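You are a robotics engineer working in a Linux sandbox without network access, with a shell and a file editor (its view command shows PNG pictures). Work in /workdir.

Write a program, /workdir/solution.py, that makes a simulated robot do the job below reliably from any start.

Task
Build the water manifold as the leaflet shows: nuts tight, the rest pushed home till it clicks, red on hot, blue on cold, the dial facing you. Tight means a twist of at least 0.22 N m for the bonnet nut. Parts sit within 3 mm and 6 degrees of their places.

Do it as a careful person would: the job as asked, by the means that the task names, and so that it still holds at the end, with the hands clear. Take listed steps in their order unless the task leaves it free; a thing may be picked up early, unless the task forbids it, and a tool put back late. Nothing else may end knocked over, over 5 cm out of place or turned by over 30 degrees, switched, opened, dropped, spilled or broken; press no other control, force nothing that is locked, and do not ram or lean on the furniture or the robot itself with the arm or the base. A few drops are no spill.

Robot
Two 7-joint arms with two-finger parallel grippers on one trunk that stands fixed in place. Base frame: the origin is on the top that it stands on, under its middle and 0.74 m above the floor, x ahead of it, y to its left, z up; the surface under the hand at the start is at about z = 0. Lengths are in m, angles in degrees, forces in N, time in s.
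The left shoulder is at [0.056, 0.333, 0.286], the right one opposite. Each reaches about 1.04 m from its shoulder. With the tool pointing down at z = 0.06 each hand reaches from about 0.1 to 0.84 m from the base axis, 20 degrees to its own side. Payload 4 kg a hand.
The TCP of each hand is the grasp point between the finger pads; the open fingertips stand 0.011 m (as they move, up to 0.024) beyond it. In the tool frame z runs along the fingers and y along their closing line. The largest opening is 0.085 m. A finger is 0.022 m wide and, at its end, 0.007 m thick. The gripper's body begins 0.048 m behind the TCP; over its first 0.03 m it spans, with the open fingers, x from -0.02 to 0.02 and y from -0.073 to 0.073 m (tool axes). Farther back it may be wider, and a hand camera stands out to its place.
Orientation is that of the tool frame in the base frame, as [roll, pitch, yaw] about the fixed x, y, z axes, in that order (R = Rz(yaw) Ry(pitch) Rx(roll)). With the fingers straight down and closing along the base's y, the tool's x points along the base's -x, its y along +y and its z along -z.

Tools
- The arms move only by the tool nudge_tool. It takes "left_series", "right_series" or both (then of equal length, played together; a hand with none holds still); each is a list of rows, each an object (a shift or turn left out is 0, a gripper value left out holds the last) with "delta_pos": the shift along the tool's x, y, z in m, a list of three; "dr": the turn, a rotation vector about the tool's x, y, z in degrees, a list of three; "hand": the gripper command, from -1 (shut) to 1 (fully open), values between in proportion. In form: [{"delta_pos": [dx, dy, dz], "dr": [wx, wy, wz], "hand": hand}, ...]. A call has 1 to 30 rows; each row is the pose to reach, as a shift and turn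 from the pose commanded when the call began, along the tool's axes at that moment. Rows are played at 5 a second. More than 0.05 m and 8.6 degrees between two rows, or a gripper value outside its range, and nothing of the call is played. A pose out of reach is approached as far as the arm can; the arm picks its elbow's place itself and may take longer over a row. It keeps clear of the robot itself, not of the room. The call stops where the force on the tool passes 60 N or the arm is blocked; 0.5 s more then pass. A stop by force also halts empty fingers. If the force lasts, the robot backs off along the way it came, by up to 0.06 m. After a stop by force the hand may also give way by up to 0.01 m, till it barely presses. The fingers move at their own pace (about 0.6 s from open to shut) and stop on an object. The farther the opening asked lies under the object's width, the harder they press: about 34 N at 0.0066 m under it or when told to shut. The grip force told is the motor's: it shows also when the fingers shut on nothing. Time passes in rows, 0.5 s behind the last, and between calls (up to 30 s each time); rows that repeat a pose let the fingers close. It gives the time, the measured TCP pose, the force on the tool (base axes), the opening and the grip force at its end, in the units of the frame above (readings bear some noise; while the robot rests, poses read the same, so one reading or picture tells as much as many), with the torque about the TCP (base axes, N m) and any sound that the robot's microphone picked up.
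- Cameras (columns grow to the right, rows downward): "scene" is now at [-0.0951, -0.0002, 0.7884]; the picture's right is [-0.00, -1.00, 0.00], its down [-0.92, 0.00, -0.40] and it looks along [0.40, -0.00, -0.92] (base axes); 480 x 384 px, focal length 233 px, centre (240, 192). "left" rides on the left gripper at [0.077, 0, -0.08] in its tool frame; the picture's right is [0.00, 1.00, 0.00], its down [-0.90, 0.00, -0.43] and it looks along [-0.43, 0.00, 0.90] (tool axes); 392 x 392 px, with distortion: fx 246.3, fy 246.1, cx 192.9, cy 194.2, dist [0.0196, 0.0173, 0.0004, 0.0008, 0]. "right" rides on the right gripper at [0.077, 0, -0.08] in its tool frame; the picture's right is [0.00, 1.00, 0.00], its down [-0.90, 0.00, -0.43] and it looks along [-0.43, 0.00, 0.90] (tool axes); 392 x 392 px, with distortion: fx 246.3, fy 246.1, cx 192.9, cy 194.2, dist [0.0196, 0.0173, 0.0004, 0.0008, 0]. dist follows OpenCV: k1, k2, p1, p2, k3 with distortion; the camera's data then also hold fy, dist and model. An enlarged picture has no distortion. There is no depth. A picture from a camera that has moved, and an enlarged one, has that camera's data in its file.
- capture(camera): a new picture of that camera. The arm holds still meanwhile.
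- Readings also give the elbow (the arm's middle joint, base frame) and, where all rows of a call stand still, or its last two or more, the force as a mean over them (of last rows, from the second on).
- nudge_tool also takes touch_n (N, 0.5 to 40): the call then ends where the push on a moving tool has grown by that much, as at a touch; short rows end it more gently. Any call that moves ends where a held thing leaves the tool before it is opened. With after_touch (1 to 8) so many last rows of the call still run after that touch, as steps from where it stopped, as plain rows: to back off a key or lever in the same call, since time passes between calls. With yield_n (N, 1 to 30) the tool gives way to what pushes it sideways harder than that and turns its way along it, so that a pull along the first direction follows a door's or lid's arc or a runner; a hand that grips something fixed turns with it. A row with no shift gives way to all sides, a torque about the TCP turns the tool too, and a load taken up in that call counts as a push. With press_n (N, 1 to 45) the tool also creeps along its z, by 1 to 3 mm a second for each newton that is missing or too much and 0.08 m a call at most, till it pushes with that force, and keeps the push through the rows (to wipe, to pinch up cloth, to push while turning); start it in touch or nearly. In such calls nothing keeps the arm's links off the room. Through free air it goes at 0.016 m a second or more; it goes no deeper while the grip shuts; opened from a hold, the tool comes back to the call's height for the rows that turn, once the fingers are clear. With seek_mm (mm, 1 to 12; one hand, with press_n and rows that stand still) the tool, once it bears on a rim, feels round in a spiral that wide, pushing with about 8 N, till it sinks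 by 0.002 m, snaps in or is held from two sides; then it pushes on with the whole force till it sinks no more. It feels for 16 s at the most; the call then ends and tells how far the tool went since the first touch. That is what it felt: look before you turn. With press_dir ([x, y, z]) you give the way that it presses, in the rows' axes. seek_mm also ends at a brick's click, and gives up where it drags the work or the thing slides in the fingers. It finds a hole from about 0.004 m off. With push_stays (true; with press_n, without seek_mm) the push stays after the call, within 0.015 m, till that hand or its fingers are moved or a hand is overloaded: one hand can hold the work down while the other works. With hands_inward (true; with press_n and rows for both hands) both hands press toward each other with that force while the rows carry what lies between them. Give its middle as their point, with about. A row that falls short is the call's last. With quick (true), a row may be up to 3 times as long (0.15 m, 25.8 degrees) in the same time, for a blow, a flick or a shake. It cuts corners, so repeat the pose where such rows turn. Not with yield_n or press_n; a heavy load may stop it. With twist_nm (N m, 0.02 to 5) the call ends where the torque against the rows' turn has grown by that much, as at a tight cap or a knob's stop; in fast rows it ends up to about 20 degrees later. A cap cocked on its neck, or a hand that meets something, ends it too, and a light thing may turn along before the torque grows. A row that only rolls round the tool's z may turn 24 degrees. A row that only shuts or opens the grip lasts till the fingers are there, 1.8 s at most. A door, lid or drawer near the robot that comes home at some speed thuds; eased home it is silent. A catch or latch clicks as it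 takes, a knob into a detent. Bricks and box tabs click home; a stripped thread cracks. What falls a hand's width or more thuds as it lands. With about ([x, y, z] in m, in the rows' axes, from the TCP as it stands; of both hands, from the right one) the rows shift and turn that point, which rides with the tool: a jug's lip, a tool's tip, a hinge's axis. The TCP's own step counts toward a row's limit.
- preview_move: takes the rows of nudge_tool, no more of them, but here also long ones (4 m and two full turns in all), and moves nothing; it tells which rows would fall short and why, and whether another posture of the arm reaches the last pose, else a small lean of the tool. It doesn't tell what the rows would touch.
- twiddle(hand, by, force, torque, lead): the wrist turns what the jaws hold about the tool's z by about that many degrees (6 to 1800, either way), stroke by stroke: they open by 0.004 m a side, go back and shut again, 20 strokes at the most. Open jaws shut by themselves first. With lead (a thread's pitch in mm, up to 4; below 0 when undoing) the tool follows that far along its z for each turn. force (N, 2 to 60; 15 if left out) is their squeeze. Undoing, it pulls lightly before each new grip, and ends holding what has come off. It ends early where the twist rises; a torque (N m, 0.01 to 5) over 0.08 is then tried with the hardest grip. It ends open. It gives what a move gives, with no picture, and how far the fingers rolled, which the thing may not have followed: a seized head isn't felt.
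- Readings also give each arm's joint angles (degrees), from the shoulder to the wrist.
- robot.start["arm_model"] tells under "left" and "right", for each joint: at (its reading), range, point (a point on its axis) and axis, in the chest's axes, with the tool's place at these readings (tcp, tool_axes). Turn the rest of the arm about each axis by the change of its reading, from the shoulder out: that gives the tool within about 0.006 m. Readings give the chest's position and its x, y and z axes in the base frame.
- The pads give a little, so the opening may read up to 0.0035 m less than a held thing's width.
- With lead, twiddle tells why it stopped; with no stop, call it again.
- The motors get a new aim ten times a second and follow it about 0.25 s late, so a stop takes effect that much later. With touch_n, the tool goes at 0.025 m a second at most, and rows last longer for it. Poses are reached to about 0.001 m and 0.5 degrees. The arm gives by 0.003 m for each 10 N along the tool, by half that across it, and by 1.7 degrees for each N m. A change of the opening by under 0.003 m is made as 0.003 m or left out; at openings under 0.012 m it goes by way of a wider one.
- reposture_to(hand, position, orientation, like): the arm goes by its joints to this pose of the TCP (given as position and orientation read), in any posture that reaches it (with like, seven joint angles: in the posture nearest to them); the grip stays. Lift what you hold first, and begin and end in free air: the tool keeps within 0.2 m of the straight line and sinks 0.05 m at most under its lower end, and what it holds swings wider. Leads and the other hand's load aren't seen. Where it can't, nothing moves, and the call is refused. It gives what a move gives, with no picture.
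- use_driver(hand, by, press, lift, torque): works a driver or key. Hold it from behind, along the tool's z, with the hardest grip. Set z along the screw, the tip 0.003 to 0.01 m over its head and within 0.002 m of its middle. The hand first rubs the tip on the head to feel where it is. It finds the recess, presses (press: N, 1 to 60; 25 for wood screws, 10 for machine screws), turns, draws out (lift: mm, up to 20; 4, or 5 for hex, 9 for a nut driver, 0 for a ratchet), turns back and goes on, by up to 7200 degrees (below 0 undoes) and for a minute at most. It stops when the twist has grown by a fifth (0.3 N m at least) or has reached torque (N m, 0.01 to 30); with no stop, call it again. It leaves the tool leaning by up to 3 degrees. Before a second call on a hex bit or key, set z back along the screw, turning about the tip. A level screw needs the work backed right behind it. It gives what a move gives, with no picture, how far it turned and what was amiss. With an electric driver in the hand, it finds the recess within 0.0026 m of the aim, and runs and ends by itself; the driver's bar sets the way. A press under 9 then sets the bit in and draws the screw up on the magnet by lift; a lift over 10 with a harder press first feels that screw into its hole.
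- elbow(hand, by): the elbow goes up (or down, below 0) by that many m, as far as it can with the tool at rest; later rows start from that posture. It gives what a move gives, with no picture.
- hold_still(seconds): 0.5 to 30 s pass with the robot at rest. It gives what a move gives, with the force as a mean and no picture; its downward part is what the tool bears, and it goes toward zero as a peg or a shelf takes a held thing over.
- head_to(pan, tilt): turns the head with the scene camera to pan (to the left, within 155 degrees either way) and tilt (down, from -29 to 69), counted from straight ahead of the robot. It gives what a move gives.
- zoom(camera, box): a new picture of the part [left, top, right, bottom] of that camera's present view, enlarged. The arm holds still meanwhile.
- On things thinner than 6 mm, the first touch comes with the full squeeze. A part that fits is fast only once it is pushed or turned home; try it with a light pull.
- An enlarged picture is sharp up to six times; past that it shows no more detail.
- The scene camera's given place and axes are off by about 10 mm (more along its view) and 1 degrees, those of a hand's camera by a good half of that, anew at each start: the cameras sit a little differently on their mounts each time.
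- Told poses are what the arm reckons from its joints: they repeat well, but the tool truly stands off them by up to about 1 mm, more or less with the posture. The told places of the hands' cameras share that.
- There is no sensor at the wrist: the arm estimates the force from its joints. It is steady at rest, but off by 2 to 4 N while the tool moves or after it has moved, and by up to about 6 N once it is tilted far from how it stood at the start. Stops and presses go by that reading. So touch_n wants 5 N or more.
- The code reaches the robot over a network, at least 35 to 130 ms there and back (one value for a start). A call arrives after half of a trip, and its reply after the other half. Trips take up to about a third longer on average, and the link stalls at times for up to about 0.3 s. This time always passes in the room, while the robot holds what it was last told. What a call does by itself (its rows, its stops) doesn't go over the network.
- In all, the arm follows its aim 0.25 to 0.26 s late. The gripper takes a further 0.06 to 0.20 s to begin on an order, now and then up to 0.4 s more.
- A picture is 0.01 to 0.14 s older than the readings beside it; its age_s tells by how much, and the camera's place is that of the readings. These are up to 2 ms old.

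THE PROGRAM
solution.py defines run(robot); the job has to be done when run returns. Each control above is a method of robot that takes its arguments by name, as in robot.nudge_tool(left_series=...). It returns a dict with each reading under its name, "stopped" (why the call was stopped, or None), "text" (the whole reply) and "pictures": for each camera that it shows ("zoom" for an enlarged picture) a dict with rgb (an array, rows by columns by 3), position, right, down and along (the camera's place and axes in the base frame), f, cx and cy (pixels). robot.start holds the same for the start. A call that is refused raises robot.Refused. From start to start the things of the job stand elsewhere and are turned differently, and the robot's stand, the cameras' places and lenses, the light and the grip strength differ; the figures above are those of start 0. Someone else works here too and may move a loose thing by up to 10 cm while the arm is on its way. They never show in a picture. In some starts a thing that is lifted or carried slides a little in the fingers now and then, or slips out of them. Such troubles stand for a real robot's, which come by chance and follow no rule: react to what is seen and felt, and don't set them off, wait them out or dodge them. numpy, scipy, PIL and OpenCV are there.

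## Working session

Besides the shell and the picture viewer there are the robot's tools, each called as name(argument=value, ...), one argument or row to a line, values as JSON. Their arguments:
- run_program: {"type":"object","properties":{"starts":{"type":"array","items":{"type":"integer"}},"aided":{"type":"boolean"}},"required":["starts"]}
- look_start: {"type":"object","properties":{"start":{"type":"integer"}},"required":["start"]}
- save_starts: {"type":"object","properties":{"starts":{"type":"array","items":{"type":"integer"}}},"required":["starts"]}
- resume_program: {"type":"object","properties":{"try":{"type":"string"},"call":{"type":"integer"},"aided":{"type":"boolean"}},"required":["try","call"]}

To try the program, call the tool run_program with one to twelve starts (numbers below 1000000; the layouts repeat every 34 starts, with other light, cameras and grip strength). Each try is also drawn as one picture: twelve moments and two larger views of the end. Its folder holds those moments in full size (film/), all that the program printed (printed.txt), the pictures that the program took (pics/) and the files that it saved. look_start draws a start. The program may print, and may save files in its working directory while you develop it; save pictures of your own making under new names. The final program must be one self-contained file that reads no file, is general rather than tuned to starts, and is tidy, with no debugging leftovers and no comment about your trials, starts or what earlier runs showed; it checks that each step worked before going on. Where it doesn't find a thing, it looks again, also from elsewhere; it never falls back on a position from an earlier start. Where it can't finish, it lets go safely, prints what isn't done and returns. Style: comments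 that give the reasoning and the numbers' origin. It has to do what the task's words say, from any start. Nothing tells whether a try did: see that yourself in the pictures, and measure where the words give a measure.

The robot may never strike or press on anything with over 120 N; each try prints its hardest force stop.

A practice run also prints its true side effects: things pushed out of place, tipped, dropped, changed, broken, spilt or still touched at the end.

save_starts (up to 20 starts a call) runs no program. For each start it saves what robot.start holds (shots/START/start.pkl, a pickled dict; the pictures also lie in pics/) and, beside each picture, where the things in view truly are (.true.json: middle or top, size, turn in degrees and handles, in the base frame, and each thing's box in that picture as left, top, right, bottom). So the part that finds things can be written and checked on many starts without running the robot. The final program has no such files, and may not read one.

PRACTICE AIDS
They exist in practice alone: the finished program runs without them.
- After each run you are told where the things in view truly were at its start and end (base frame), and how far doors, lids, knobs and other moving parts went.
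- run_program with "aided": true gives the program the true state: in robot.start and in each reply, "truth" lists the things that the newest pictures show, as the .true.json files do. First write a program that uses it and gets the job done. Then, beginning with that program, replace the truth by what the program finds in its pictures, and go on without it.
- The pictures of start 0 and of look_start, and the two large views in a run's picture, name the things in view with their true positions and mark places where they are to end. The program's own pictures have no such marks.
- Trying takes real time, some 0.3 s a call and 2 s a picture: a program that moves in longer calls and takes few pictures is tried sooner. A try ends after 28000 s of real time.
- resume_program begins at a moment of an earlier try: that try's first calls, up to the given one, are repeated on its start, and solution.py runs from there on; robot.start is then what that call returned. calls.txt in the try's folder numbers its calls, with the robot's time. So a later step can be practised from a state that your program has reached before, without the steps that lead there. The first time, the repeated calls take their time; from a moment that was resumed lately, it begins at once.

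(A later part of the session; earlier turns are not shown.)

```bash
cd /workdir && cat src/1_geometry.py src/2_kit.py
```

```text
"""Builds the water manifold as its leaflet shows.

The leaflet's order is: cartridges, bonnet nuts, valve wheels, pipe stubs, hammer arresters, gauge.
The program finds the manifold and calibrates its cameras on it. Then it takes each part through
one cycle: look, plan, grasp, measure the part in the fingers, put it in, make it fast, check it.

Unless said otherwise, places are in the bench frame: its origin is on the bench top under the
middle of the manifold, x points to the back of the board, y to the hot end, z up. Poses are 4 x 4
matrices, lengths are in m and angles in degrees. The tables of dimensions are in mm.
"""
import collections
import functools
import itertools
import math
import re

import cv2
import numpy as np
from scipy import ndimage
from scipy.optimize import least_squares
from scipy.spatial.transform import Rotation

MM = 0.001
X, Y, Z = np.eye(3)


class Setback(Exception):
    """A step did not work out; the caller looks again and tries anew."""


# ------------------------------------------------------------------------------------------------
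# Geometry
# ------------------------------------------------------------------------------------------------

def norm(v):
    return np.linalg.norm(v, axis=-1)


def unit(v):
    return v / np.maximum(norm(v), 1e-12)[..., None]


def frame(rotation=np.eye(3), position=(0, 0, 0)):
    pose = np.eye(4)
    pose[:3, :3], pose[:3, 3] = rotation, position
    return pose


def shift(offset):
    return frame(position=offset)


def turn(axis, degrees):
    return frame(Rotation.from_rotvec(np.asarray(axis) * degrees, degrees=True).as_matrix())


def small_move(six):
    """The pose made of a shift (first three numbers) and a rotation vector in degrees."""
    return frame(cv2.Rodrigues(np.radians(np.asarray(six[3:], float)))[0], six[:3])


def about(point, move):
    """The same move, with its rotation taken about a point."""
    return shift(point) @ move @ shift(-np.asarray(point))


def inverse(pose):
    return frame(pose[:3, :3].T, -pose[:3, :3].T @ pose[:3, 3])


def apply(pose, points):
    """Points carried by one pose, or by each of a stack of poses."""
    if pose.ndim == 2:
        return points @ pose[:3, :3].T + pose[:3, 3]
    return points @ pose[:, :3, :3].transpose(0, 2, 1) + pose[:, None, :3, 3]


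def rotation_between(a, b):
    """The rotation vector (degrees, in the axes of pose a) that leads from pose a to pose b."""
    return Rotation.from_matrix(a[:3, :3].T @ b[:3, :3]).as_rotvec(degrees=True)


def angle_between(u, v):
    return math.degrees(math.acos(np.clip(unit(u) @ unit(v), -1, 1)))


def align(u, v):
    """The least rotation that takes direction u to direction v."""
    axis = np.cross(u, v)
    if norm(axis) < 1e-9:
        axis = np.cross(u, (0.36, 0.48, 0.8))
    return turn(unit(axis), angle_between(u, v))


def between(a, b, share):
    """The pose that share of the way from a to b."""
    turned = a @ small_move([0, 0, 0, *(rotation_between(a, b) * share)])
    return frame(turned[:3, :3], a[:3, 3] + (b[:3, 3] - a[:3, 3]) * share)


def box(x, y, z, pose=np.eye(4)):
    """A solid box from its three ranges in mm."""
    low, high = np.sort(np.array([x, y, z], float).T * MM, axis=0)
    return pose @ shift((low + high) / 2), (high - low) / 2, False


def rod(a, b, radius):
    """A solid cylinder from its two ends and radius in mm."""
    a, b = np.array(a, float) * MM, np.array(b, float) * MM
    half = np.array([radius * MM, radius * MM, norm(b - a) / 2])
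    return shift((a + b) / 2) @ align(Z, b - a), half, True


def moved(pose, solids):
    return [(pose @ place, half, is_round) for place, half, is_round in solids]


def distance(solids, points, within=0.06):
    """Signed distance from each point to the nearest solid, cut off at `within`."""
    flat = np.float32(points).reshape(-1, 3)
    order = np.argsort(flat[:, 2])  # most solids are low, so most points can be passed over
    flat = np.ascontiguousarray(flat[order].T)
    nearest = np.full(len(order), within, np.float32)
    for pose, half, is_round in solids:
        centre, extent = np.float32(pose[:3, 3]), np.float32(abs(pose[:3, :3]) @ half + within)
        x, y, _ = flat[:, :np.searchsorted(flat[2], centre[2] + extent[2])]
        near = np.flatnonzero((abs(x - centre[0]) < extent[0]) & (abs(y - centre[1]) < extent[1]))
        if len(near):
            x, y, z = abs(np.float32(pose[:3, :3].T) @ (flat[:, near] - centre[:, None]))
            a, b, c = np.float32(half)
            over = (np.hypot(x, y) - a, z - c) if is_round else (x - a, y - b, z - c)
            outside = np.sqrt(sum(np.maximum(o, 0) ** 2 for o in over))
            nearest[near] = np.minimum(nearest[near], outside + np.minimum(np.maximum.reduce(over), 0))
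    result = np.empty_like(nearest)
    result[order] = nearest
    return result.reshape(points.shape[:-1])


def hidden(solids, eye, points, skin=0.7 * MM):
    """Which points have a solid between them and the eye. Each solid is shrunk by `skin`, so that
    it doesn't hide its own surface."""
    blocked = np.zeros(len(points), bool)
    for pose, half, is_round in solids:
        half = half - skin
        start = (eye - pose[:3, 3]) @ pose[:3, :3]
        way = (points - eye) @ pose[:3, :3] + 1e-12
        first, second = (-half - start) / way, (half - start) / way
        enter, leave = np.minimum(first, second), np.maximum(first, second)
        if is_round:
            a, b = (way[:, :2] ** 2).sum(1), way[:, :2] @ start[:2]
            square = b * b - a * (start[:2] @ start[:2] - half[0] ** 2)
            root = np.sqrt(np.maximum(square, 0))
            enter[:, 0], leave[:, 0] = (-b - root) / a, (-b + root) / a
        blocked |= np.maximum(enter.max(1), 0) < np.minimum(leave.min(1), 1)
    return blocked


# ------------------------------------------------------------------------------------------------
# The kit. All its dimensions were measured in calibrated, enlarged pictures.
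# ------------------------------------------------------------------------------------------------

RED, BLUE, COPPER, BRASS, PALE, DARK, WOOD, BARE, ANY = range(9)  # materials; BARE is the bench top

VALVES = ((134.7, RED), (67.9, RED), (-67.9, BLUE), (-134.7, BLUE))  # y, and hot or cold
ARRESTER_SOCKETS, GAUGE_SOCKET = (199.6, -199.6), -2.95              # y
CLIPS = ((162, RED), (101, RED), (-33, BLUE), (-162, BLUE))          # y
BOARD_X, BOARD_Y, BOARD_TOP = (-75.2, 49.8), (-244.5, 244.5), 18
BLOCK_X, BLOCK_Y, BLOCK_TOP = (-38, 87.8), (292.3, 417.5), 19        # one each side
CRADLE_X, CRADLE_Y, CRADLE_TOP = (-173, -101), (180, 268), 8         # one each side
LABEL_X, LABEL_Y = (-70.2, -57.6), 28.7                              # y: each way from its valve
PIPE_Z, NECK_TOP, SOCKET_TOP, PORT_FACE = 45.6, 85, 79.6, -46.3
BENCH_X, BENCH_Y = (-460, 350), (-600, 600)
CARTRIDGE_HEIGHT = 0.052  # m; no other part is laid out as tall


def manifold_solids():
    solids = [rod((0, -232, PIPE_Z), (0, 232, PIPE_Z), 16.5)]
    for y, _ in CLIPS:
        solids += [box((-25, 25), (y - 8, y + 8), (0, 44)), rod((0, y - 8, PIPE_Z), (0, y + 8, PIPE_Z), 19)]
    for y, _ in VALVES:
        solids += [rod((0, y, PIPE_Z), (0, y, 73), 16.5), rod((0, y, 70), (0, y, NECK_TOP), 15),
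                   rod((0, y, PIPE_Z), (PORT_FACE, y, PIPE_Z), 13.2)]
    return solids + [rod((0, y, PIPE_Z), (0, y, SOCKET_TOP), 12.8) for y in (*ARRESTER_SOCKETS, GAUGE_SOCKET)]


def woodwork_solids():
    solids = [box(BOARD_X, BOARD_Y, (-5, BOARD_TOP))]
    for side in (1, -1):
        solids.append(box(BLOCK_X, np.multiply(BLOCK_Y, side), (-5, BLOCK_TOP)))
        for x in (CRADLE_X[0] + 6, CRADLE_X[1] - 6):  # two rails with a peg each side of a stub
            solids.append(box((x - 6, x + 6), np.multiply(CRADLE_Y, side), (-5, CRADLE_TOP)))
            solids += [box((x - 6, x + 6), (y * side - 1.5, y * side + 1.5), (0, 15))
                       for y in (190.5, 213.5, 234.5, 257.5)]
    return solids


def on_bench(points):
    return (abs(points[..., :2] / MM - np.mean([BENCH_X, BENCH_Y], 1)) < np.ptp([BENCH_X, BENCH_Y], 1) / 2).all(-1)


def support(point):
    """The height of what a part at this place rests on."""
    x, y = point[0] / MM, abs(point[1]) / MM
    for (x0, x1), (y0, y1), top in ((BOARD_X, BOARD_Y, BOARD_TOP), (BLOCK_X, BLOCK_Y, BLOCK_TOP),
                                    (CRADLE_X, CRADLE_Y, CRADLE_TOP)):
        if x0 < x < x1 and y0 < y < y1:
            return top * MM
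    return 0.0


MANIFOLD = manifold_solids()
FIXTURES = MANIFOLD + woodwork_solids()
LABELS = [box(LABEL_X, (y - LABEL_Y, y + LABEL_Y), (BOARD_TOP - 1, BOARD_TOP + 1)) for y, _ in VALVES]
# The leaflet is an A3 card that leans back on a stand; its origin is the middle of its foot.
LEAFLET_LEAN, LEAFLET_HALF = turn(Y, 30), 211
LEAFLET = [box((-3, 40), (-214, 214), (-20, 310), LEAFLET_LEAN), box((60, 210), (-214, 214), (0, 100)),
           box((110, 210), (-214, 214), (0, 190))]
# The bench is in a corner: one wall is behind it and one at its cold end. They are drawn about
# 10 mm too near, since they are only to be kept clear of.
WALLS = [box((360, 900), (-900, 1500), (-500, 2000)), box((-1500, 900), (-1200, -615), (-500, 2000))]
BENCH = [box((-1500, 900), (-900, 900), (-300, 0))]


def circle(pose, radius, z, count):
    """Points and tangents of a circle about a pose's z axis (mm)."""
    a = (np.arange(count) + 0.5) * 2 * np.pi / count
    outward = np.stack([np.cos(a), np.sin(a), 0 * a], 1)
    return apply(pose, (outward * radius + Z * z) * MM), np.cross(Z, outward) @ pose[:3, :3].T


def line(a, b, count):
    """Points and tangents of a line (mm)."""
    a, b = np.array(a, float) * MM, np.array(b, float) * MM
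    return a + ((np.arange(count) + 0.5) / count)[:, None] * (b - a), np.tile(unit(b - a), (count, 1))


def rectangle(x, y, z, spacing):
    corners = np.array([(x[0], y[0], z), (x[1], y[0], z), (x[1], y[1], z), (x[0], y[1], z)], float)
    return [line(a, b, max(2, int(norm(b - a) / spacing)))
            for a, b in zip(corners, np.roll(corners, 1, 0))]


def gather(curves):
    """Joins ((points, tangents), material) entries into three arrays."""
    return (np.vstack([c[0] for c, _ in curves]), np.vstack([c[1] for c, _ in curves]),
            np.concatenate([np.full(len(c[0]), material) for c, material in curves]))


class BenchModel:
    """The sharp edges and the colours of the fixtures, on which the cameras are calibrated."""
    solids = FIXTURES
    centre = np.zeros(3)

    def __init__(self):
        curves = [(side, WOOD) for side in rectangle(BOARD_X, BOARD_Y, BOARD_TOP - 1, 12)]  # bevelled
        for y, colour in VALVES:
            label = rectangle(LABEL_X, (y - LABEL_Y, y + LABEL_Y), BOARD_TOP + 0.2, 5)
            curves += [(side, colour) for side in label]
            curves.append((circle(shift(Y * y * MM), 10.4, 82.9, 20), BRASS))
        for y in (*ARRESTER_SOCKETS, GAUGE_SOCKET):
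            curves.append((circle(shift(Y * y * MM), 7.6, 78.05, 28), ANY))
        patches = [((x, y + dy, 60), BRASS) for y, _ in VALVES for x in (-34, -22, -10) for dy in (-7, 7)]
        patches += [((x, y, 62), colour) for y, colour in CLIPS for x in (-12, -6, 0, 6, 12)]
        patches += [((-88, y, 0), BARE) for y in range(-165, 166, 22)]
        for side in (1, -1):
            curves += [(edge, WOOD) for edge in rectangle(BLOCK_X, np.multiply(BLOCK_Y, side), BLOCK_TOP - 1, 12)]
            patches += [((x, y * side, BOARD_TOP), WOOD) for x in (-68, -54, -40) for y in (18, 180, 208, 236)]
            patches += [((x, y * side, BLOCK_TOP), WOOD) for x in (-30, 25, 80) for y in (300, 355, 410)]
            patches += [((x, y * side, 0), BARE) for x in (-30, 5, 40) for y in (262, 280, 440)]
            patches += [((x, y * side, 0), BARE) for x in (-52, 110) for y in (310, 355, 400)]
        points, tangents, materials = gather(curves)
        self.outline = points, tangents, materials
        self.patches = np.array([p for p, _ in patches]) * MM, np.array([m for _, m in patches])
        # Bores and bevels are not part of the solids, so sight of their rims is tested higher up.
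        self.lookouts = points + Z * MM * np.where(points[:, 2:] > 70 * MM, 2.5, 1)

    def edges(self, eye):
        seen = ~hidden(self.solids, eye, self.lookouts)
        return tuple(a[seen] for a in self.outline)


class Kind:
    """One kind of loose part, made of cylinders. Its z runs from the end that goes in first.

    A body is (pose of its axis, cylinders, rings, faces): cylinders are (from z, to z, radius,
    material), rings are circular edges (z, radius, material), and faces are flat coloured rings
    (z, radius, material, which way it faces).
    """

    def __init__(self, name, count, bodies, rests):
        self.name, self.family, self.count, self.bodies = name, name.split()[-1], count, bodies
        self.round = len(bodies) == 1
        self.usual = list(rests)[:1 if self.round else 2]  # the first rests are the common ones
        self.solids = [solid for pose, cylinders, _, _ in bodies for z0, z1, radius, _ in cylinders
                       for solid in moved(pose, [rod(Z * z0, Z * z1, radius)])]
        self.rings = gather([(circle(pose, radius, z, int(14 + 1.6 * radius)), material)
                             for pose, _, rings, _ in bodies for z, radius, material in rings])
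        skin, hull = [], []
        for pose, cylinders, _, faces in bodies:
            for z0, z1, radius, material in cylinders:
                for z in np.linspace(z0 + 2, z1 - 2, 2 + int((z1 - z0) / 9)):
                    points, tangents = circle(pose, radius, z, int(5 + 0.6 * radius))
                    skin.append(((points, np.cross(tangents, pose[:3, 2])), material))
                hull += [circle(pose, radius, z, int(4 + 0.8 * radius))[0]
                         for z in np.linspace(z0, z1, 2 + int((z1 - z0) / 12))]
            for z, radius, material, way in faces:
                points = circle(pose, radius, z, int(2 + radius))[0]
                skin.append(((points, np.tile(pose[:3, 2] * way, (len(points), 1))), material))
        self.skin = gather(skin)  # points, outward normals, materials
        self.hull = np.vstack(hull)
        self.centre = (self.hull.min(0) + self.hull.max(0)) / 2
        self.radius = norm(self.hull - self.centre).max()
        # The ways it can rest on a level surface, with its centre over the origin.
        self.rests = {}
        for rest, (rotation, height) in rests.items():
            self.rests[rest] = shift(Z * height * MM) @ rotation @ shift(-self.centre)

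    def edges(self, eye):
        """The edges that an eye at this place (in the part's frame) sees: rings and outlines."""
        curves = []
        for pose, cylinders, _, _ in self.bodies:
            x, y, _ = apply(inverse(pose), eye) / MM
            for z0, z1, radius, material in cylinders:
                if math.hypot(x, y) < 1.5 * radius:
                    continue
                for side in (1, -1):
                    a = math.atan2(y, x) + side * math.acos(radius / math.hypot(x, y))
                    u, v = radius * math.cos(a), radius * math.sin(a)
                    points, tangents = line((u, v, z0 + 1), (u, v, z1 - 1), max(2, int((z1 - z0) / 2.5)))
                    curves.append(((apply(pose, points), tangents @ pose[:3, :3].T), material))
        joined = [np.concatenate(pair) for pair in zip(self.rings, gather(curves))] if curves else self.rings
        seen = ~hidden(self.solids, eye, joined[0], skin=0.4 * MM)
        return tuple(a[seen] for a in joined)


def make_kinds():
    same, over, lying = np.eye(4), turn(X, 180), turn(Y, 90)
    dial = shift(Z * 62 * MM) @ turn(Y, 90)  # the gauge's dial faces along the part's x

    def wheel(name, colour):
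        return Kind(name, 2,
                    [(same, [(0, 15, 19.9, colour), (15, 19, 16, colour)],
                      [(0, 19.6, colour), (15, 19.9, colour), (19, 6.2, colour)],
                      [(19, 2.5, PALE, 1), (19, 9.5, colour, 1), (19, 14, colour, 1),
                       (0, 2.5, colour, -1), (0, 11, colour, -1), (0, 16, colour, -1)])],
                    {"upright": (same, 9.5), "inverted": (over, 9.5), "lying": (lying, 19.7)})

    def stub(name, colour):
        return Kind(name, 2,
                    [(same, [(0, 100, 8, colour)], [(0, 7.8, colour), (100, 7.8, colour)], [])],
                    {"lying": (lying, 8)})

    return [
        Kind("valve cartridge", 4,
             [(same, [(0, 24, 10.1, PALE), (24, 40, 6.4, BRASS), (40, 52, 4.5, BRASS)],
               [(0.7, 10.1, PALE), (24, 10, PALE), (24, 6.4, BRASS), (40, 6.2, BRASS), (51.8, 4.1, BRASS)],
               [(52, 1.5, BRASS, 1)])],
             {"upright": (same, 26), "lying": (lying, 10)}),
        Kind("bonnet nut", 4,
             [(same, [(0, 15, 19, ANY)], [(0, 18.7, ANY), (14.4, 19.1, ANY), (15, 7.3, ANY), (0, 15.3, ANY)],
               [(15, 3, DARK, 1), (15, 11, PALE, 1), (15, 15, PALE, 1), (0, 17, PALE, -1)])],
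             {"upright": (same, 7.5), "inverted": (over, 7.5), "lying": (lying, 18.7)}),
        wheel("red valve wheel", RED), wheel("blue valve wheel", BLUE),
        stub("red pipe stub", RED), stub("blue pipe stub", BLUE),
        Kind("hammer arrester", 2,
             [(same, [(0, 17, 7.3, COPPER), (17, 42.8, 12.7, COPPER), (42.8, 69.6, 13, PALE),
                      (69.6, 87, 12.7, COPPER), (87, 92.5, 10.8, COPPER), (92.5, 96, 7, COPPER)],
               [(0.2, 7, COPPER), (17.6, 12.4, COPPER), (42.8, 13, COPPER), (69.6, 13, COPPER),
                (95.8, 6.8, COPPER)], [])],
             {"lying": (lying, 13), "upright": (same, 48)}),
        Kind("pressure gauge", 1,
             [(same, [(0, 17, 7.4, COPPER), (17, 29, 9.6, BRASS), (29, 38, 6.2, BRASS)],
               [(0.2, 7, COPPER), (17, 9.6, BRASS), (29, 9.6, BRASS)], []),
              (dial, [(-11, 11, 24.8, DARK)], [(-10.65, 24.7, ANY), (10.65, 24.7, ANY), (11, 23, ANY)],
               [(11, 8, PALE, 1), (11, 16, PALE, 1), (-11, 8, DARK, -1), (-11, 19, DARK, -1)])],
             {"face down": (lying, 11), "face up": (turn(Y, -90), 11), "upright": (same, 43.4)}),
    ]


KINDS = {kind.name: kind for kind in make_kinds()}
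BENCH_MODEL = BenchModel()
LEANING = "leaning"


class Part:
    """A part as last seen, and the view it was seen in. Its rest is one of its kind's, or LEANING."""

    def __init__(self, kind, pose, rest=LEANING, score=1.0, view=None):
        self.kind, self.pose, self.rest, self.score, self.view = kind, pose, rest, score, view

    @property
    def centre(self):
        return apply(self.pose, self.kind.centre)

    @property
    def solids(self):
        return moved(self.pose, self.kind.solids)

    @property
    def level(self):
        """The height of what it rests on."""
        if self.rest == LEANING:
            return apply(self.pose, self.kind.hull)[:, 2].min()
        return self.pose[2, 3] - self.kind.rests[self.rest][2, 3]

    @property
    def pixel(self):
        """The size of a pixel where it was seen: the smaller, the surer its place."""
        return self.view.pixel_size(self.centre) if self.view else np.inf

    def overlaps(self, solids):
        """Whether the part would have to lie well inside one of these solids."""
        points = np.vstack([self.kind.hull, *(pose[:3, 3] for pose, _, _ in self.kind.solids)])
        return distance(solids, apply(self.pose, points)).min() < -4 * MM


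def resting_part(kind, pose):
    """A part that lies at this pose, in whichever rest is nearest to it."""
    up = slice(2 if kind.round else 0, 3)
    return Part(kind, pose, min(kind.rests, key=lambda rest: norm(kind.rests[rest][2, up] - pose[2, up])))


class Slot:
    """Where a part belongs. Outward from there, at `entry` mm it can first meet its seat, and at
    `loose` mm it stops until it is screwed or pushed home."""

    def __init__(self, name, position, entry, loose, rotation=np.eye(4)):
        self.kind, self.entry, self.loose = KINDS[name], entry * MM, loose * MM
        self.pose = shift(np.array(position) * MM) @ rotation
        self.out = self.pose[:3, 2]
        # A round part may go in at any turn about its axis.
        self.poses = np.array([self.pose @ turn(Z, a) for a in range(0, 360 if self.kind.round else 1, 15)])

    def __str__(self):
        return f"the {self.kind.name} at y = {self.pose[1, 3] / MM:.0f} mm"


def leaflet_steps():
    """The slots of each step of the leaflet, from the hot end to the cold."""
    shade = {RED: "red", BLUE: "blue"}
    return [[Slot("valve cartridge", (0, y, 62), 23, 0) for y, _ in VALVES],
            [Slot("bonnet nut", (0, y, 74.8), 39.2, 4.6) for y, _ in VALVES],
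            [Slot(f"{shade[colour]} valve wheel", (0, y, 102), 12, 1) for y, colour in VALVES],
            [Slot(f"{shade[colour]} pipe stub", (-25.5, y, PIPE_Z), 20.8, 1.5, turn(Y, -90)) for y, colour in VALVES],
            [Slot("hammer arrester", (0, y, 63.6), 16, 1.5) for y in ARRESTER_SOCKETS],
            [Slot("pressure gauge", (0, GAUGE_SOCKET, 63.6), 16, 1.5, turn(Z, 180))]]
```

```bash
cd /workdir && cat src/3_vision.py src/3b_finder.py
```

```text
# ------------------------------------------------------------------------------------------------
# Vision: models are placed by their colours first and then laid exactly on a picture's edges.
# ------------------------------------------------------------------------------------------------

def step(values, middle, width):
    """A soft step from 0 to 1."""
    return np.clip((values - middle) / width + 0.5, 0, 1)


def log_colour(rgb):
    """Log brightness and two log colour ratios: shade and exposure change only the first.
    The 10 that is added keeps the grain of dark pixels small."""
    red, green, blue = np.log(cv2.GaussianBlur(np.asarray(rgb, np.float32), (0, 0), 0.7) + 10).transpose(2, 0, 1)
    return np.dstack([(red + green + blue) / 3, red - green, green - blue])


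def colour_cast(rgb):
    """The tint of a picture's greys: its commonest colour, since most of the room is grey."""
    colours = log_colour(rgb).reshape(-1, 3)[::7]
    ratios = colours[(colours[:, 0] > 3.9) & (colours[:, 0] < 5.4), 1:]
    cast = np.median(ratios, axis=0)
    for reach in (0.2, 0.1, 0.07):
        cast = np.median(ratios[norm(ratios - cast) <= max(reach, norm(ratios - cast).min())], axis=0)
    return cast


class View:
    """An enlarged (so undistorted) picture with its camera's pose and what may block its sight."""

    def __init__(self, picture, camera, cast, blockers):
        self.camera, self.blockers = camera, blockers
        self.f = picture["f"]
        self.middle = np.array([picture["cx"], picture["cy"]]) - 0.5  # pixel 0 is centred at 0.5
        self.colours = log_colour(picture["rgb"]) - np.float32([0, *cast])
        self.size = np.array(self.colours.shape[1::-1])
        light, a, b = self.colours.transpose(2, 0, 1)
        strength, hue = np.hypot(a, b), np.degrees(np.arctan2(b, a))

        def tinted(centre, width, least):
            return step(strength, least, 0.2) * step(width - abs(hue - centre), 0, 10)

        grey = 1 - step(strength, 0.3, 0.2)
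        usual = np.median(light[grey > 0.5]) if (grey > 0.5).any() else np.median(light)
        # Measured hues: red -4, blue -128, copper 43, brass 75, and wood 60 at a third of the strength.
        self.materials = np.dstack([
            tinted(-8, 27, 0.45), tinted(-128, 35, 0.35), tinted(39, 20, 0.45), tinted(79, 20, 0.5),
            grey * (0.4 + 0.6 * step(light, usual + 0.1, 0.3)),
            grey * (0.2 + 0.8 * step(-light, 0.35 - usual, 0.3)),
            step(strength, 0.17, 0.1) * step(-strength, -0.65, 0.2) * step(30 - abs(hue - 60), 0, 10),
            1 - step(strength, 0.17, 0.1), np.ones_like(light)]).astype(np.float32)

    @property
    def eye(self):
        return self.camera[:3, 3]

    def project(self, points, camera=None):
        camera = self.camera if camera is None else camera
        local = (points - camera[:3, 3]) @ camera[:3, :3]
        return self.middle + self.f * local[..., :2] / np.maximum(local[..., 2:], 1e-3)

    def at_height(self, pixels, height):
        """The points that pixels show, if they are at this height."""
        rays = (pixels - self.middle) / self.f @ self.camera[:3, :2].T + self.camera[:3, 2]
        return self.eye + rays * (height - self.eye[2]) / np.minimum(rays[..., 2:], -1e-3)

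    def pixel_size(self, point):
        return norm(point - self.eye) / self.f

    def frames(self, points, border=2):
        pixels = self.project(points)
        return ((pixels >= border) & (pixels < self.size - border)).all(-1)

    def shows(self, points, blockers=()):
        """Which points are in the picture with nothing known in front of them."""
        shown = self.frames(points)
        if shown.any():
            shown[shown] = ~hidden([*self.blockers, *blockers], self.eye, points[shown])
        return shown

    def material_at(self, pixels, materials):
        u, v = np.moveaxis(np.clip(np.rint(pixels), 0, self.size - 1).astype(int), -1, 0)
        return self.materials[v, u, materials]

    def edge_profiles(self, pixels, normals, materials, reach):
        """How much of an edge of the given material there is at each step across each model point."""
        places = np.float32(pixels[:, None] + normals[:, None] * np.arange(-reach - 3, reach + 4)[:, None])
        colours = cv2.remap(self.colours, places, None, cv2.INTER_LINEAR, borderMode=cv2.BORDER_REPLICATE)
        change = norm(colours[:, 4:-2] - colours[:, 2:-4])
        member = self.material_at(places, np.where(np.isin(materials, (PALE, DARK)), ANY, materials)[:, None])
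        beside = np.maximum(member[:, :-6], member[:, 6:])
        # Grain gives changes of about 0.04, and a clear edge 0.2 or more.
        return change ** 2 / (change ** 2 + 0.12 ** 2) * (0.25 + 0.75 * beside), change


def climb(score, spread, rounds=7, samples=250):
    """Maximises a score of many trial vectors at once, by sampling ever closer round the best.
    The score is also told what share of the first spread is left."""
    chance = np.random.default_rng(0)
    best, root = np.zeros(len(spread)), np.diag(spread)
    for k in range(rounds):
        trials = best + chance.standard_normal((samples * (3 if k == 0 else 1), len(spread))) @ root.T
        trials[0] = best
        ranked = trials[np.argsort(-score(trials, 0.6 ** k))[:20]]
        best = ranked[:3].mean(0)
        scatter = (ranked - best).T @ (ranked - best) / len(ranked)
        root = np.linalg.cholesky(0.8 * scatter + 0.1 * root @ root.T + np.diag((spread * 1e-3) ** 2))
    return best


class EdgeMatch:
    """The edges of a model at one pose, and what a view shows across each of them."""

    def __init__(self, view, model, pose, blockers):
        points, tangents, materials = model.edges(apply(inverse(pose), view.eye))
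        placed = apply(pose, points)
        seen = view.shows(placed, blockers)
        self.view, self.share_seen = view, seen.mean()
        self.points, self.materials = points[seen], materials[seen]
        self.pixels = view.project(placed[seen])
        along = view.project(placed[seen] + tangents[seen] @ pose[:3, :3].T * 1e-4) - self.pixels
        self.normals = unit(along)[:, ::-1] * (1, -1)

    def offsets(self, pose, camera=None):
        """How far each point lies across its edge when the model is at another pose (pixels)."""
        return ((self.view.project(apply(pose, self.points), camera) - self.pixels) * self.normals).sum(1)

    def profiles(self, reach):
        return self.view.edge_profiles(self.pixels, self.normals, self.materials, reach)

    def nearest(self, reach):
        """The offset of the likeliest edge at each point, to a fraction of a pixel, and its weight."""
        profile, change = self.profiles(reach + 1)
        left, middle, right = change[:, :-2], change[:, 1:-1], change[:, 2:]
        steps = np.arange(-reach, reach + 1)
        worth = profile[:, 1:-1] * (middle >= left) * (middle > right) * np.exp(-(steps / reach) ** 2)
        at = np.arange(len(worth)), worth.argmax(1)
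        fraction = 0.5 * (right[at] - left[at]) / np.maximum(2 * middle[at] - left[at] - right[at], 1e-6)
        return steps[at[1]] + np.clip(fraction, -0.5, 0.5), profile[:, 1:-1][at] * (worth[at] > 0)


def fit_edges(views, model, pose, freedoms, blockers=(), passes=(1.0, 0.3)):
    """Moves a model until its edges lie on those of the views.

    Each freedom is a small move (shift and turn about the model's centre, in bench axes) as large
    as the doubt in that direction. Returns the pose, the share of the visible edges that are
    confirmed, and the share of the edges that are visible.
    """
    freedoms = np.array(freedoms, float)

    def displaced(amounts):
        return about(apply(pose, model.centre), small_move(amounts @ freedoms)) @ pose

    def linearise(amounts):
        matches = [EdgeMatch(view, model, displaced(amounts), blockers) for view in views]
        matches = [m for m in matches if len(m.points) >= 8]
        nudged = [displaced(amounts + 0.01 * e) for e in np.eye(len(freedoms))]
        return matches, [np.stack([m.offsets(p) * 100 for p in nudged], 1) for m in matches]

    amounts = np.zeros(len(freedoms))
    for share in passes:  # a search over all edges together cannot lock on to single wrong ones
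        matches, slopes = linearise(amounts)
        if not matches:
            return pose, 0.0, 0.0
        slope = np.vstack(slopes)
        doubt = share * np.percentile(norm(slope), 80)
        reach = int(np.clip(2.5 * doubt, 4, 110))
        profile = np.vstack([m.profiles(reach)[0] for m in matches])
        profile -= 0.5 * profile.mean(1, keepdims=True)
        rows = np.arange(len(profile))

        def score(trials, left):
            smooth = ndimage.gaussian_filter1d(profile, max(0.8, 0.25 * doubt * left), axis=1)
            at = np.clip(np.rint(trials @ slope.T) + reach, 0, 2 * reach).astype(int)
            return smooth[rows, at].mean(1) - 0.002 * ((amounts + trials) ** 2).sum(1)

        amounts = amounts + climb(score, np.full(len(freedoms), share))
    for reach in (4, 3, 2):
        matches, slopes = linearise(amounts)
        if not matches:
            return pose, 0.0, 0.0
        slope = np.vstack(slopes)
        offset, weight = map(np.concatenate, zip(*(m.nearest(reach) for m in matches)))
        change = np.zeros(len(freedoms))
        for _ in range(4):
            trust = weight / (1 + (offset - slope @ change) ** 2)
            change = np.linalg.solve(slope.T * trust @ slope + 2 * np.eye(len(freedoms)),
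                                     slope.T @ (trust * offset) - 2 * amounts)
        amounts = amounts + change
    # An edge is confirmed within 0.6 mm, which is how well the models fit, or within a pixel.
    pose, confirmed = displaced(amounts), []
    for match in matches:
        near = max(1, round(0.6 * MM / match.view.pixel_size(apply(pose, model.centre))))
        confirmed.append(EdgeMatch(match.view, model, pose, blockers).profiles(near)[0].max(1))
    return pose, float(np.concatenate(confirmed).mean()), max(m.share_seen for m in matches)


def freedoms(shifts=(), turns=(), length=0.0, degrees=0.0):
    """Shifts along and turns about the given directions, for fit_edges."""
    return ([[*(np.asarray(d) * length), 0, 0, 0] for d in shifts]
            + [[0, 0, 0, *(np.asarray(d) * degrees)] for d in turns])


def level_poses(trials):
    """Poses from rows of x, y and a turn about z."""
    cos, sin = np.cos(np.radians(trials[:, 2])), np.sin(np.radians(trials[:, 2]))
    poses = np.tile(np.eye(4), (len(trials), 1, 1))
    poses[:, 0, 0], poses[:, 0, 1], poses[:, 1, 0], poses[:, 1, 1] = cos, -sin, sin, cos
    poses[:, :2, 3] = trials[:, :2]
    return poses


def match_bench_colours(view, guesses, spread):
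    """The level pose of the fixtures, near one of the guesses, that suits the colours best."""
    points, materials = BENCH_MODEL.patches

    def score(trials, blur):
        soft = cv2.GaussianBlur(view.materials, (0, 0), max(0.5, blur / view.pixel_size(where)))
        total = []
        for chunk in np.array_split(trials, 1 + len(trials) // 3000):
            pixels = np.rint(view.project(apply(level_poses(chunk), points))).astype(int)
            inside = ((pixels >= 0) & (pixels < view.size)).all(-1)
            u, v = np.moveaxis(np.clip(pixels, 0, view.size - 1), -1, 0)
            total.append(np.where(inside, soft[v, u, materials], 0.15).mean(1))
        return np.concatenate(total)

    where = np.append(guesses[:, :2].mean(0), 0)
    results = []
    for guess in guesses[np.argsort(-score(guesses, 0.6 * spread[0]))[:4]]:
        best = guess + climb(lambda t, left: score(guess + t, 0.5 * spread[0] * left), np.array(spread))
        results.append((score(best[None], 0)[0], level_poses(best[None])[0]))
    return max(results, key=lambda r: r[0])


def match_leaflet(view):
    """How clearly the leaflet shows, and its pose. Its foot and lower sides are bright inside and
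    darker outside, where the bench is."""
    rim = np.array([(0, y, 0) for y in range(-200, 201, 14)]
                   + [(0, side * LEAFLET_HALF, z) for side in (1, -1) for z in range(10, 131, 8)]) * MM
    inward = np.where(rim[:, 2:] > 0, -np.sign(rim * Y), Z) * 4 * MM
    light = np.ascontiguousarray(view.colours[..., 0])

    def score(trials):
        poses = level_poses(trials) @ LEAFLET_LEAN
        inside, outside = (cv2.remap(light, np.float32(view.project(apply(poses, points))), None, cv2.INTER_LINEAR,
                                     borderMode=cv2.BORDER_REPLICATE) for points in (rim + inward, rim - inward))
        return np.clip(inside - outside, -0.5, 0.5).mean(1)

    guesses = np.array(list(itertools.product(np.arange(0.06, 0.28, 0.005), np.arange(-0.2, 0.2, 0.005),
                                              np.arange(-12, 13, 1.5))))
    best = guesses[np.concatenate([score(chunk) for chunk in np.array_split(guesses, 8)]).argmax()]
    best = (best + climb(lambda trials, _: score(best + trials), np.array([0.004, 0.004, 1])))[None]
    return score(best)[0], level_poses(best)[0]


# ------------------------------------------------------------------------------------------------
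# Finding loose parts: a patch of colour or a ring suggests one, and its model then has to fit.
# ------------------------------------------------------------------------------------------------

# Larger parts come first, so that the gauge's brass neck is not taken for a cartridge.
TELLTALES = ((COPPER, ("hammer arrester", "pressure gauge")), (RED, ("red pipe stub", "red valve wheel")),
             (BLUE, ("blue pipe stub", "blue valve wheel")), (BRASS, ("valve cartridge",)))
# Parts score about 0.8 (19 in 20 of them over 0.62); stains and pieces of other parts under 0.6.
FOUND, STILL_THERE = 0.62, 0.45


def colour_score(view, kind, poses, shown=True):
    """For each pose, how well the picture has the part's materials where they belong (0 to 1)."""
    points, normals, materials = kind.skin
    placed = apply(poses, points)
    facing = (normals @ poses[:, :3, :3].transpose(0, 2, 1) * unit(view.eye - placed)).sum(-1)
    weight = np.maximum(facing - 0.25, 0) * shown
    value = weight * view.material_at(view.project(placed), materials)
    groups = materials == np.setdiff1d(materials, ANY)[:, None]
    weight, value = weight @ groups.T, value @ groups.T
    worth = np.minimum(weight, 3)  # each material counts alike, unless hardly any of it shows
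    return (value / np.maximum(weight, 1e-6) * worth).sum(1) / np.maximum(worth.sum(1), 1e-6)


def colour_spill(view, kind, pose, others):
    """How much of a part's bright colours lies just outside its outline, against what lies inside.
    A wrong guess that covers only a piece of some part has much of it."""
    colours = np.intersect1d(kind.skin[2], (RED, BLUE, COPPER, BRASS))
    if not len(colours):
        return 0.0
    centre, solids = apply(pose, kind.centre), moved(pose, kind.solids)
    across = np.arange(-kind.radius - 0.01, kind.radius + 0.01, 1.5 * MM)
    plane = np.stack(np.meshgrid(across, across), -1).reshape(-1, 2) @ align(Z, centre - view.eye)[:3, :2].T
    behind = view.eye + (centre + plane - view.eye) * 1.5
    blur = MM + 1.5 * view.pixel_size(centre)
    inside = hidden(solids, view.eye, behind, skin=-blur)
    halo = hidden(solids, view.eye, behind, skin=-blur - 7 * MM) & ~inside
    halo[halo] = ~hidden(others, view.eye, behind[halo], skin=-blur)
    amount = view.material_at(view.project(behind)[:, None], colours).max(1) * view.frames(behind)
    return amount[halo].sum() / max(amount[inside].sum(), 1)


def judge(views, kind, pose, ways, others):
    """Fits a part in the given ways, with other things' solids about. Returns its pose, a score from
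    its edges and its colours in the first view, and how much of it shows."""
    view, blockers = views[0], FIXTURES + others
    pose, edges, share_seen = fit_edges(views, kind, pose, ways, blockers)
    shown = view.shows(apply(pose, kind.skin[0]), blockers + moved(pose, kind.solids))
    colours = colour_score(view, kind, pose[None], shown)[0]
    spill = colour_spill(view, kind, pose, MANIFOLD + LABELS + others)
    return pose, edges * math.sqrt(colours) / (1 + spill), share_seen


def in_plain_view(view, kind, pose, border=2):
    """Whether a part there is wholly in the picture, and seen from within 60 degrees of above."""
    return view.frames(apply(pose, kind.hull), border).all() and unit(view.eye - pose[:3, 3])[2] > 0.5


def has_heading(kind, pose):
    """Whether turning a resting part about the upright makes any difference."""
    return not kind.round or abs(pose[2, 2]) < 0.9


def settle(views, guess, doubt, others):
    """The part that fits best within about `doubt` m of a guess, or None if too little of it shows."""
    kind, pose = guess.kind, guess.pose
    if guess.rest == LEANING:
        turns = pose[:3, :2 if kind.round else 3].T
        ways = freedoms((X, Y), turns, doubt, doubt / MM * 2.5) + freedoms([Z], (), doubt / 2)
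    else:
        ways = freedoms((X, Y), [Z] if has_heading(kind, pose) else [], doubt, doubt / MM * 1.5)
    pose, score, share_seen = judge(views, kind, pose, ways, others)
    part = Part(kind, pose, guess.rest, score, views[0])
    # Parts that have fallen over, lean, or lie on the woodwork are rare, and need better proof.
    part.score *= 0.92 ** ((part.rest not in kind.usual) + (part.rest == LEANING) + (part.level > 0.012))
    return part if share_seen > 0.5 else None


def on_supports(view, pixel, height):
    """The points that a pixel may show, if it is this high over something to rest on, with the
    level of that. Near the edge of the board there are two answers."""
    for level in np.array((BLOCK_TOP, BOARD_TOP, CRADLE_TOP, 0)) * MM:
        point = view.at_height(pixel, level + height)
        if level == 0 or support(point) == level:
            yield point, level


def resting_guesses(view, kind, rest, material, pixel):
    """Resting parts that would show that material at a pixel: the one that suits the colours best,
    and for a lying part the best one that points the other way."""
    spots = apply(kind.rests[rest], kind.skin[0][kind.skin[2] == material])
    yaws = np.arange(0, 360 if has_heading(kind, kind.rests[rest]) else 1, 10)
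    for point, level in on_supports(view, pixel, spots[:, 2].mean()):
        resting = shift(Z * level) @ kind.rests[rest]
        trials = np.array([(*(point[:2] - x * np.array([math.cos(a), math.sin(a)])), math.degrees(a))
                           for a in np.radians(yaws) for x in np.linspace(spots[:, 0].min(), spots[:, 0].max(), 15)])

        def score(rows):
            return colour_score(view, kind, level_poses(rows) @ resting)

        scores = score(trials)
        opposed = abs(wrapped(trials[:, 2] - trials[scores.argmax(), 2])) > 90
        for k in {scores.argmax(), (scores + opposed * (kind.family != "stub")).argmax()}:
            best = trials[k] + climb(lambda t, _: score(trials[k] + t), np.array([0.006, 0.006, 8]), rounds=3, samples=40)
            if score(best[None])[0] > 0.45:
                # Colours hardly tell which way a standing gauge faces; its edges will.
                for yaw in range(0, 180 if rest == "upright" and not kind.round else 1, 20):
                    yield Part(kind, level_poses(best[None])[0] @ turn(Z, yaw) @ resting, rest)


def leaning_guesses(view, kind, material, pixel):
    """The same for parts that lean in any way, with their lowest point on a support. The colours
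    leave much open, so the best of several unlike guesses are all given."""
    chance = np.random.default_rng(0)
    turns = Rotation.random(4000, random_state=0).as_matrix()
    anchors = chance.choice(kind.skin[0][kind.skin[2] == material][:, 2:], len(turns)) * Z

    def posed(turns, anchors, pixels, level):
        offsets = (turns @ anchors[..., None])[..., 0]
        heights = level + offsets[:, 2:] - (turns[:, 2] @ kind.hull.T).min(1, keepdims=True)
        poses = np.tile(np.eye(4), (len(turns), 1, 1))
        poses[:, :3, :3], poses[:, :3, 3] = turns, view.at_height(pixels, heights) - offsets
        return poses

    for _, level in on_supports(view, pixel, 0.015):
        poses = posed(turns, anchors, pixel[None], level)
        scores = colour_score(view, kind, poses)
        for _ in range(8):
            k = scores.argmax()
            scores[norm(poses[:, :3, :3] - turns[k])[:, 2 if kind.round else 1:].max(1) < 0.6] = 0

            def varied(trials):
                turned = Rotation.from_rotvec(trials[:, 2:], degrees=True).as_matrix() @ turns[k]
                return posed(turned, anchors[k], pixel + trials[:, :2] / view.pixel_size(poses[k, :3, 3]), level)

            best = varied(climb(lambda t, _: colour_score(view, kind, varied(t)), np.array([0.004, 0.004, 8, 8, 8]),
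                                rounds=4, samples=50)[None])
            # Seen end on, a long part would fit any round spot of its colour.
            end_on = kind.radius > 0.025 and abs(unit(view.eye - best[0, :3, 3]) @ best[0, :3, 2]) > 0.85
            if colour_score(view, kind, best)[0] > 0.55 and not end_on:
                yield Part(kind, best[0])


def ring_spots(view):
    """Pixels that may show the middle of a nut. The picture is redrawn as seen from straight above
    at the height of a nut's top, one pixel a millimetre, and searched for its two rims."""
    corners = view.at_height(np.array([(0, 0), (0, 1), (1, 0), (1, 1)]) * view.size, 0.015) / MM
    low = np.maximum(corners.min(0)[:2], (BENCH_X[0], BENCH_Y[0]))
    high = np.minimum(corners.max(0)[:2], (BENCH_X[1], BENCH_Y[1]))
    if (high - low).min() < 45:
        return []
    plane = np.stack(np.meshgrid(np.arange(low[0], high[0]), np.arange(low[1], high[1]), [15]), -1)[:, :, 0] * MM
    pixels = np.float32(view.project(plane))
    light = cv2.GaussianBlur(cv2.remap(view.colours[..., 0], pixels, None, cv2.INTER_LINEAR,
                                       borderMode=cv2.BORDER_REPLICATE), (0, 0), 0.8)
    down, across = np.gradient(light)
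    slope = (across + 1j * down) ** 2  # squared, so that light on dark and dark on light count alike
    slope /= abs(slope) + 0.04 ** 2
    spot = np.add.outer(1j * np.arange(-22, 23), np.arange(-22, 23))
    response = 0
    for radius in (7.5, 18.3):
        ring = np.exp(-(abs(spot) - radius) ** 2 / 2 + 2j * np.angle(spot))
        ring /= 2 * abs(ring).sum()
        response += cv2.filter2D(slope.real, -1, ring.real) + cv2.filter2D(slope.imag, -1, ring.imag)
    peaks = (response > 0.25) & (response == cv2.dilate(response, np.ones((21, 21))))
    return pixels[peaks][np.argsort(-response[peaks])]


def find_parts(view, known, leaflet, missing, thorough):
    """The loose parts in a view that are not among the known ones. Rare rests are tried only for
    the kinds that are missing, and leaning only in a thorough search."""
    found = []

    def unexplained(pixels):
        """The pixels that show the bench, and neither the manifold nor a known part on it."""
        ground, tops = view.at_height(pixels, 0), view.at_height(pixels, CARTRIDGE_HEIGHT)
        solids = MANIFOLD + LABELS + [solid for part in known + found for solid in part.solids]
        return pixels[on_bench(ground) & (unit(view.eye - ground)[:, 2] > 0.48)
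                      & ~hidden(solids, view.eye, ground, skin=-2.5 * MM) & ~hidden(leaflet, view.eye, tops)]

    def plausible(part):
        # The border shows that it isn't the end of something larger.
        supported = part.rest == LEANING or abs(support(part.centre) - part.level) < MM
        return (supported and part.score > FOUND and in_plain_view(view, part.kind, part.pose, 0.008 / part.pixel)
                and not part.overlaps(FIXTURES + leaflet))

    def accept(*rounds):
        """Takes the best of the guesses. Later rounds are spared once one fits beyond doubt."""
        others, parts = leaflet + [solid for part in known + found for solid in part.solids], []
        for guesses in rounds:
            fits = [settle([view], g, 3 * MM, others) for g in guesses if in_plain_view(view, g.kind, g.pose)]
            parts += [part for part in fits if part and plausible(part)]
            if any(part.score > 0.75 for part in parts):
                break
        found.extend(sorted(parts, key=lambda part: -part.score)[:1])

    def rest_rounds(kinds):
        return ([(kind, rest) for kind in kinds for rest in kind.usual],
                [(kind, rest) for kind in kinds if kind in missing for rest in kind.rests if rest not in kind.usual])

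    pixel_size = view.pixel_size(view.at_height(view.size / 2, 0))
    stride = max(1, int(2 * MM / pixel_size))
    for material, names in TELLTALES:
        kinds = [KINDS[name] for name in names]
        soft = cv2.GaussianBlur(view.materials[..., material], (0, 0), max(0.6, 2 * MM / pixel_size))[::stride, ::stride]
        pixels = np.argwhere(soft > 0.3)[np.argsort(-soft[soft > 0.3], kind="stable"), ::-1] * float(stride)
        for attempt in range(20):
            pixels = unexplained(pixels)
            if not len(pixels):
                break
            accept(*((guess for kind, rest in rests for guess in resting_guesses(view, kind, rest, material, pixels[0]))
                     for rests in rest_rounds(kinds)),
                   (guess for kind in kinds if thorough and attempt < 4 and kind in missing
                    for guess in leaning_guesses(view, kind, material, pixels[0])))
            pixels = pixels[norm(pixels - pixels[0]) > 15 * MM / pixel_size]
    nut = KINDS["bonnet nut"]
    for pixel in ring_spots(view)[:16]:
        if len(unexplained(pixel[None])):
            flat = [Part(nut, shift((*point[:2], level)) @ nut.rests[rest], rest)
                    for point, level in on_supports(view, pixel, 0.015) for rest in ("upright", "inverted")]
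            accept(flat[::2], flat[1::2] * (nut in missing),
                   [Part(nut, shift(Z * 0.004) @ guess.pose) for guess in flat if thorough and nut in missing])
    return found
```

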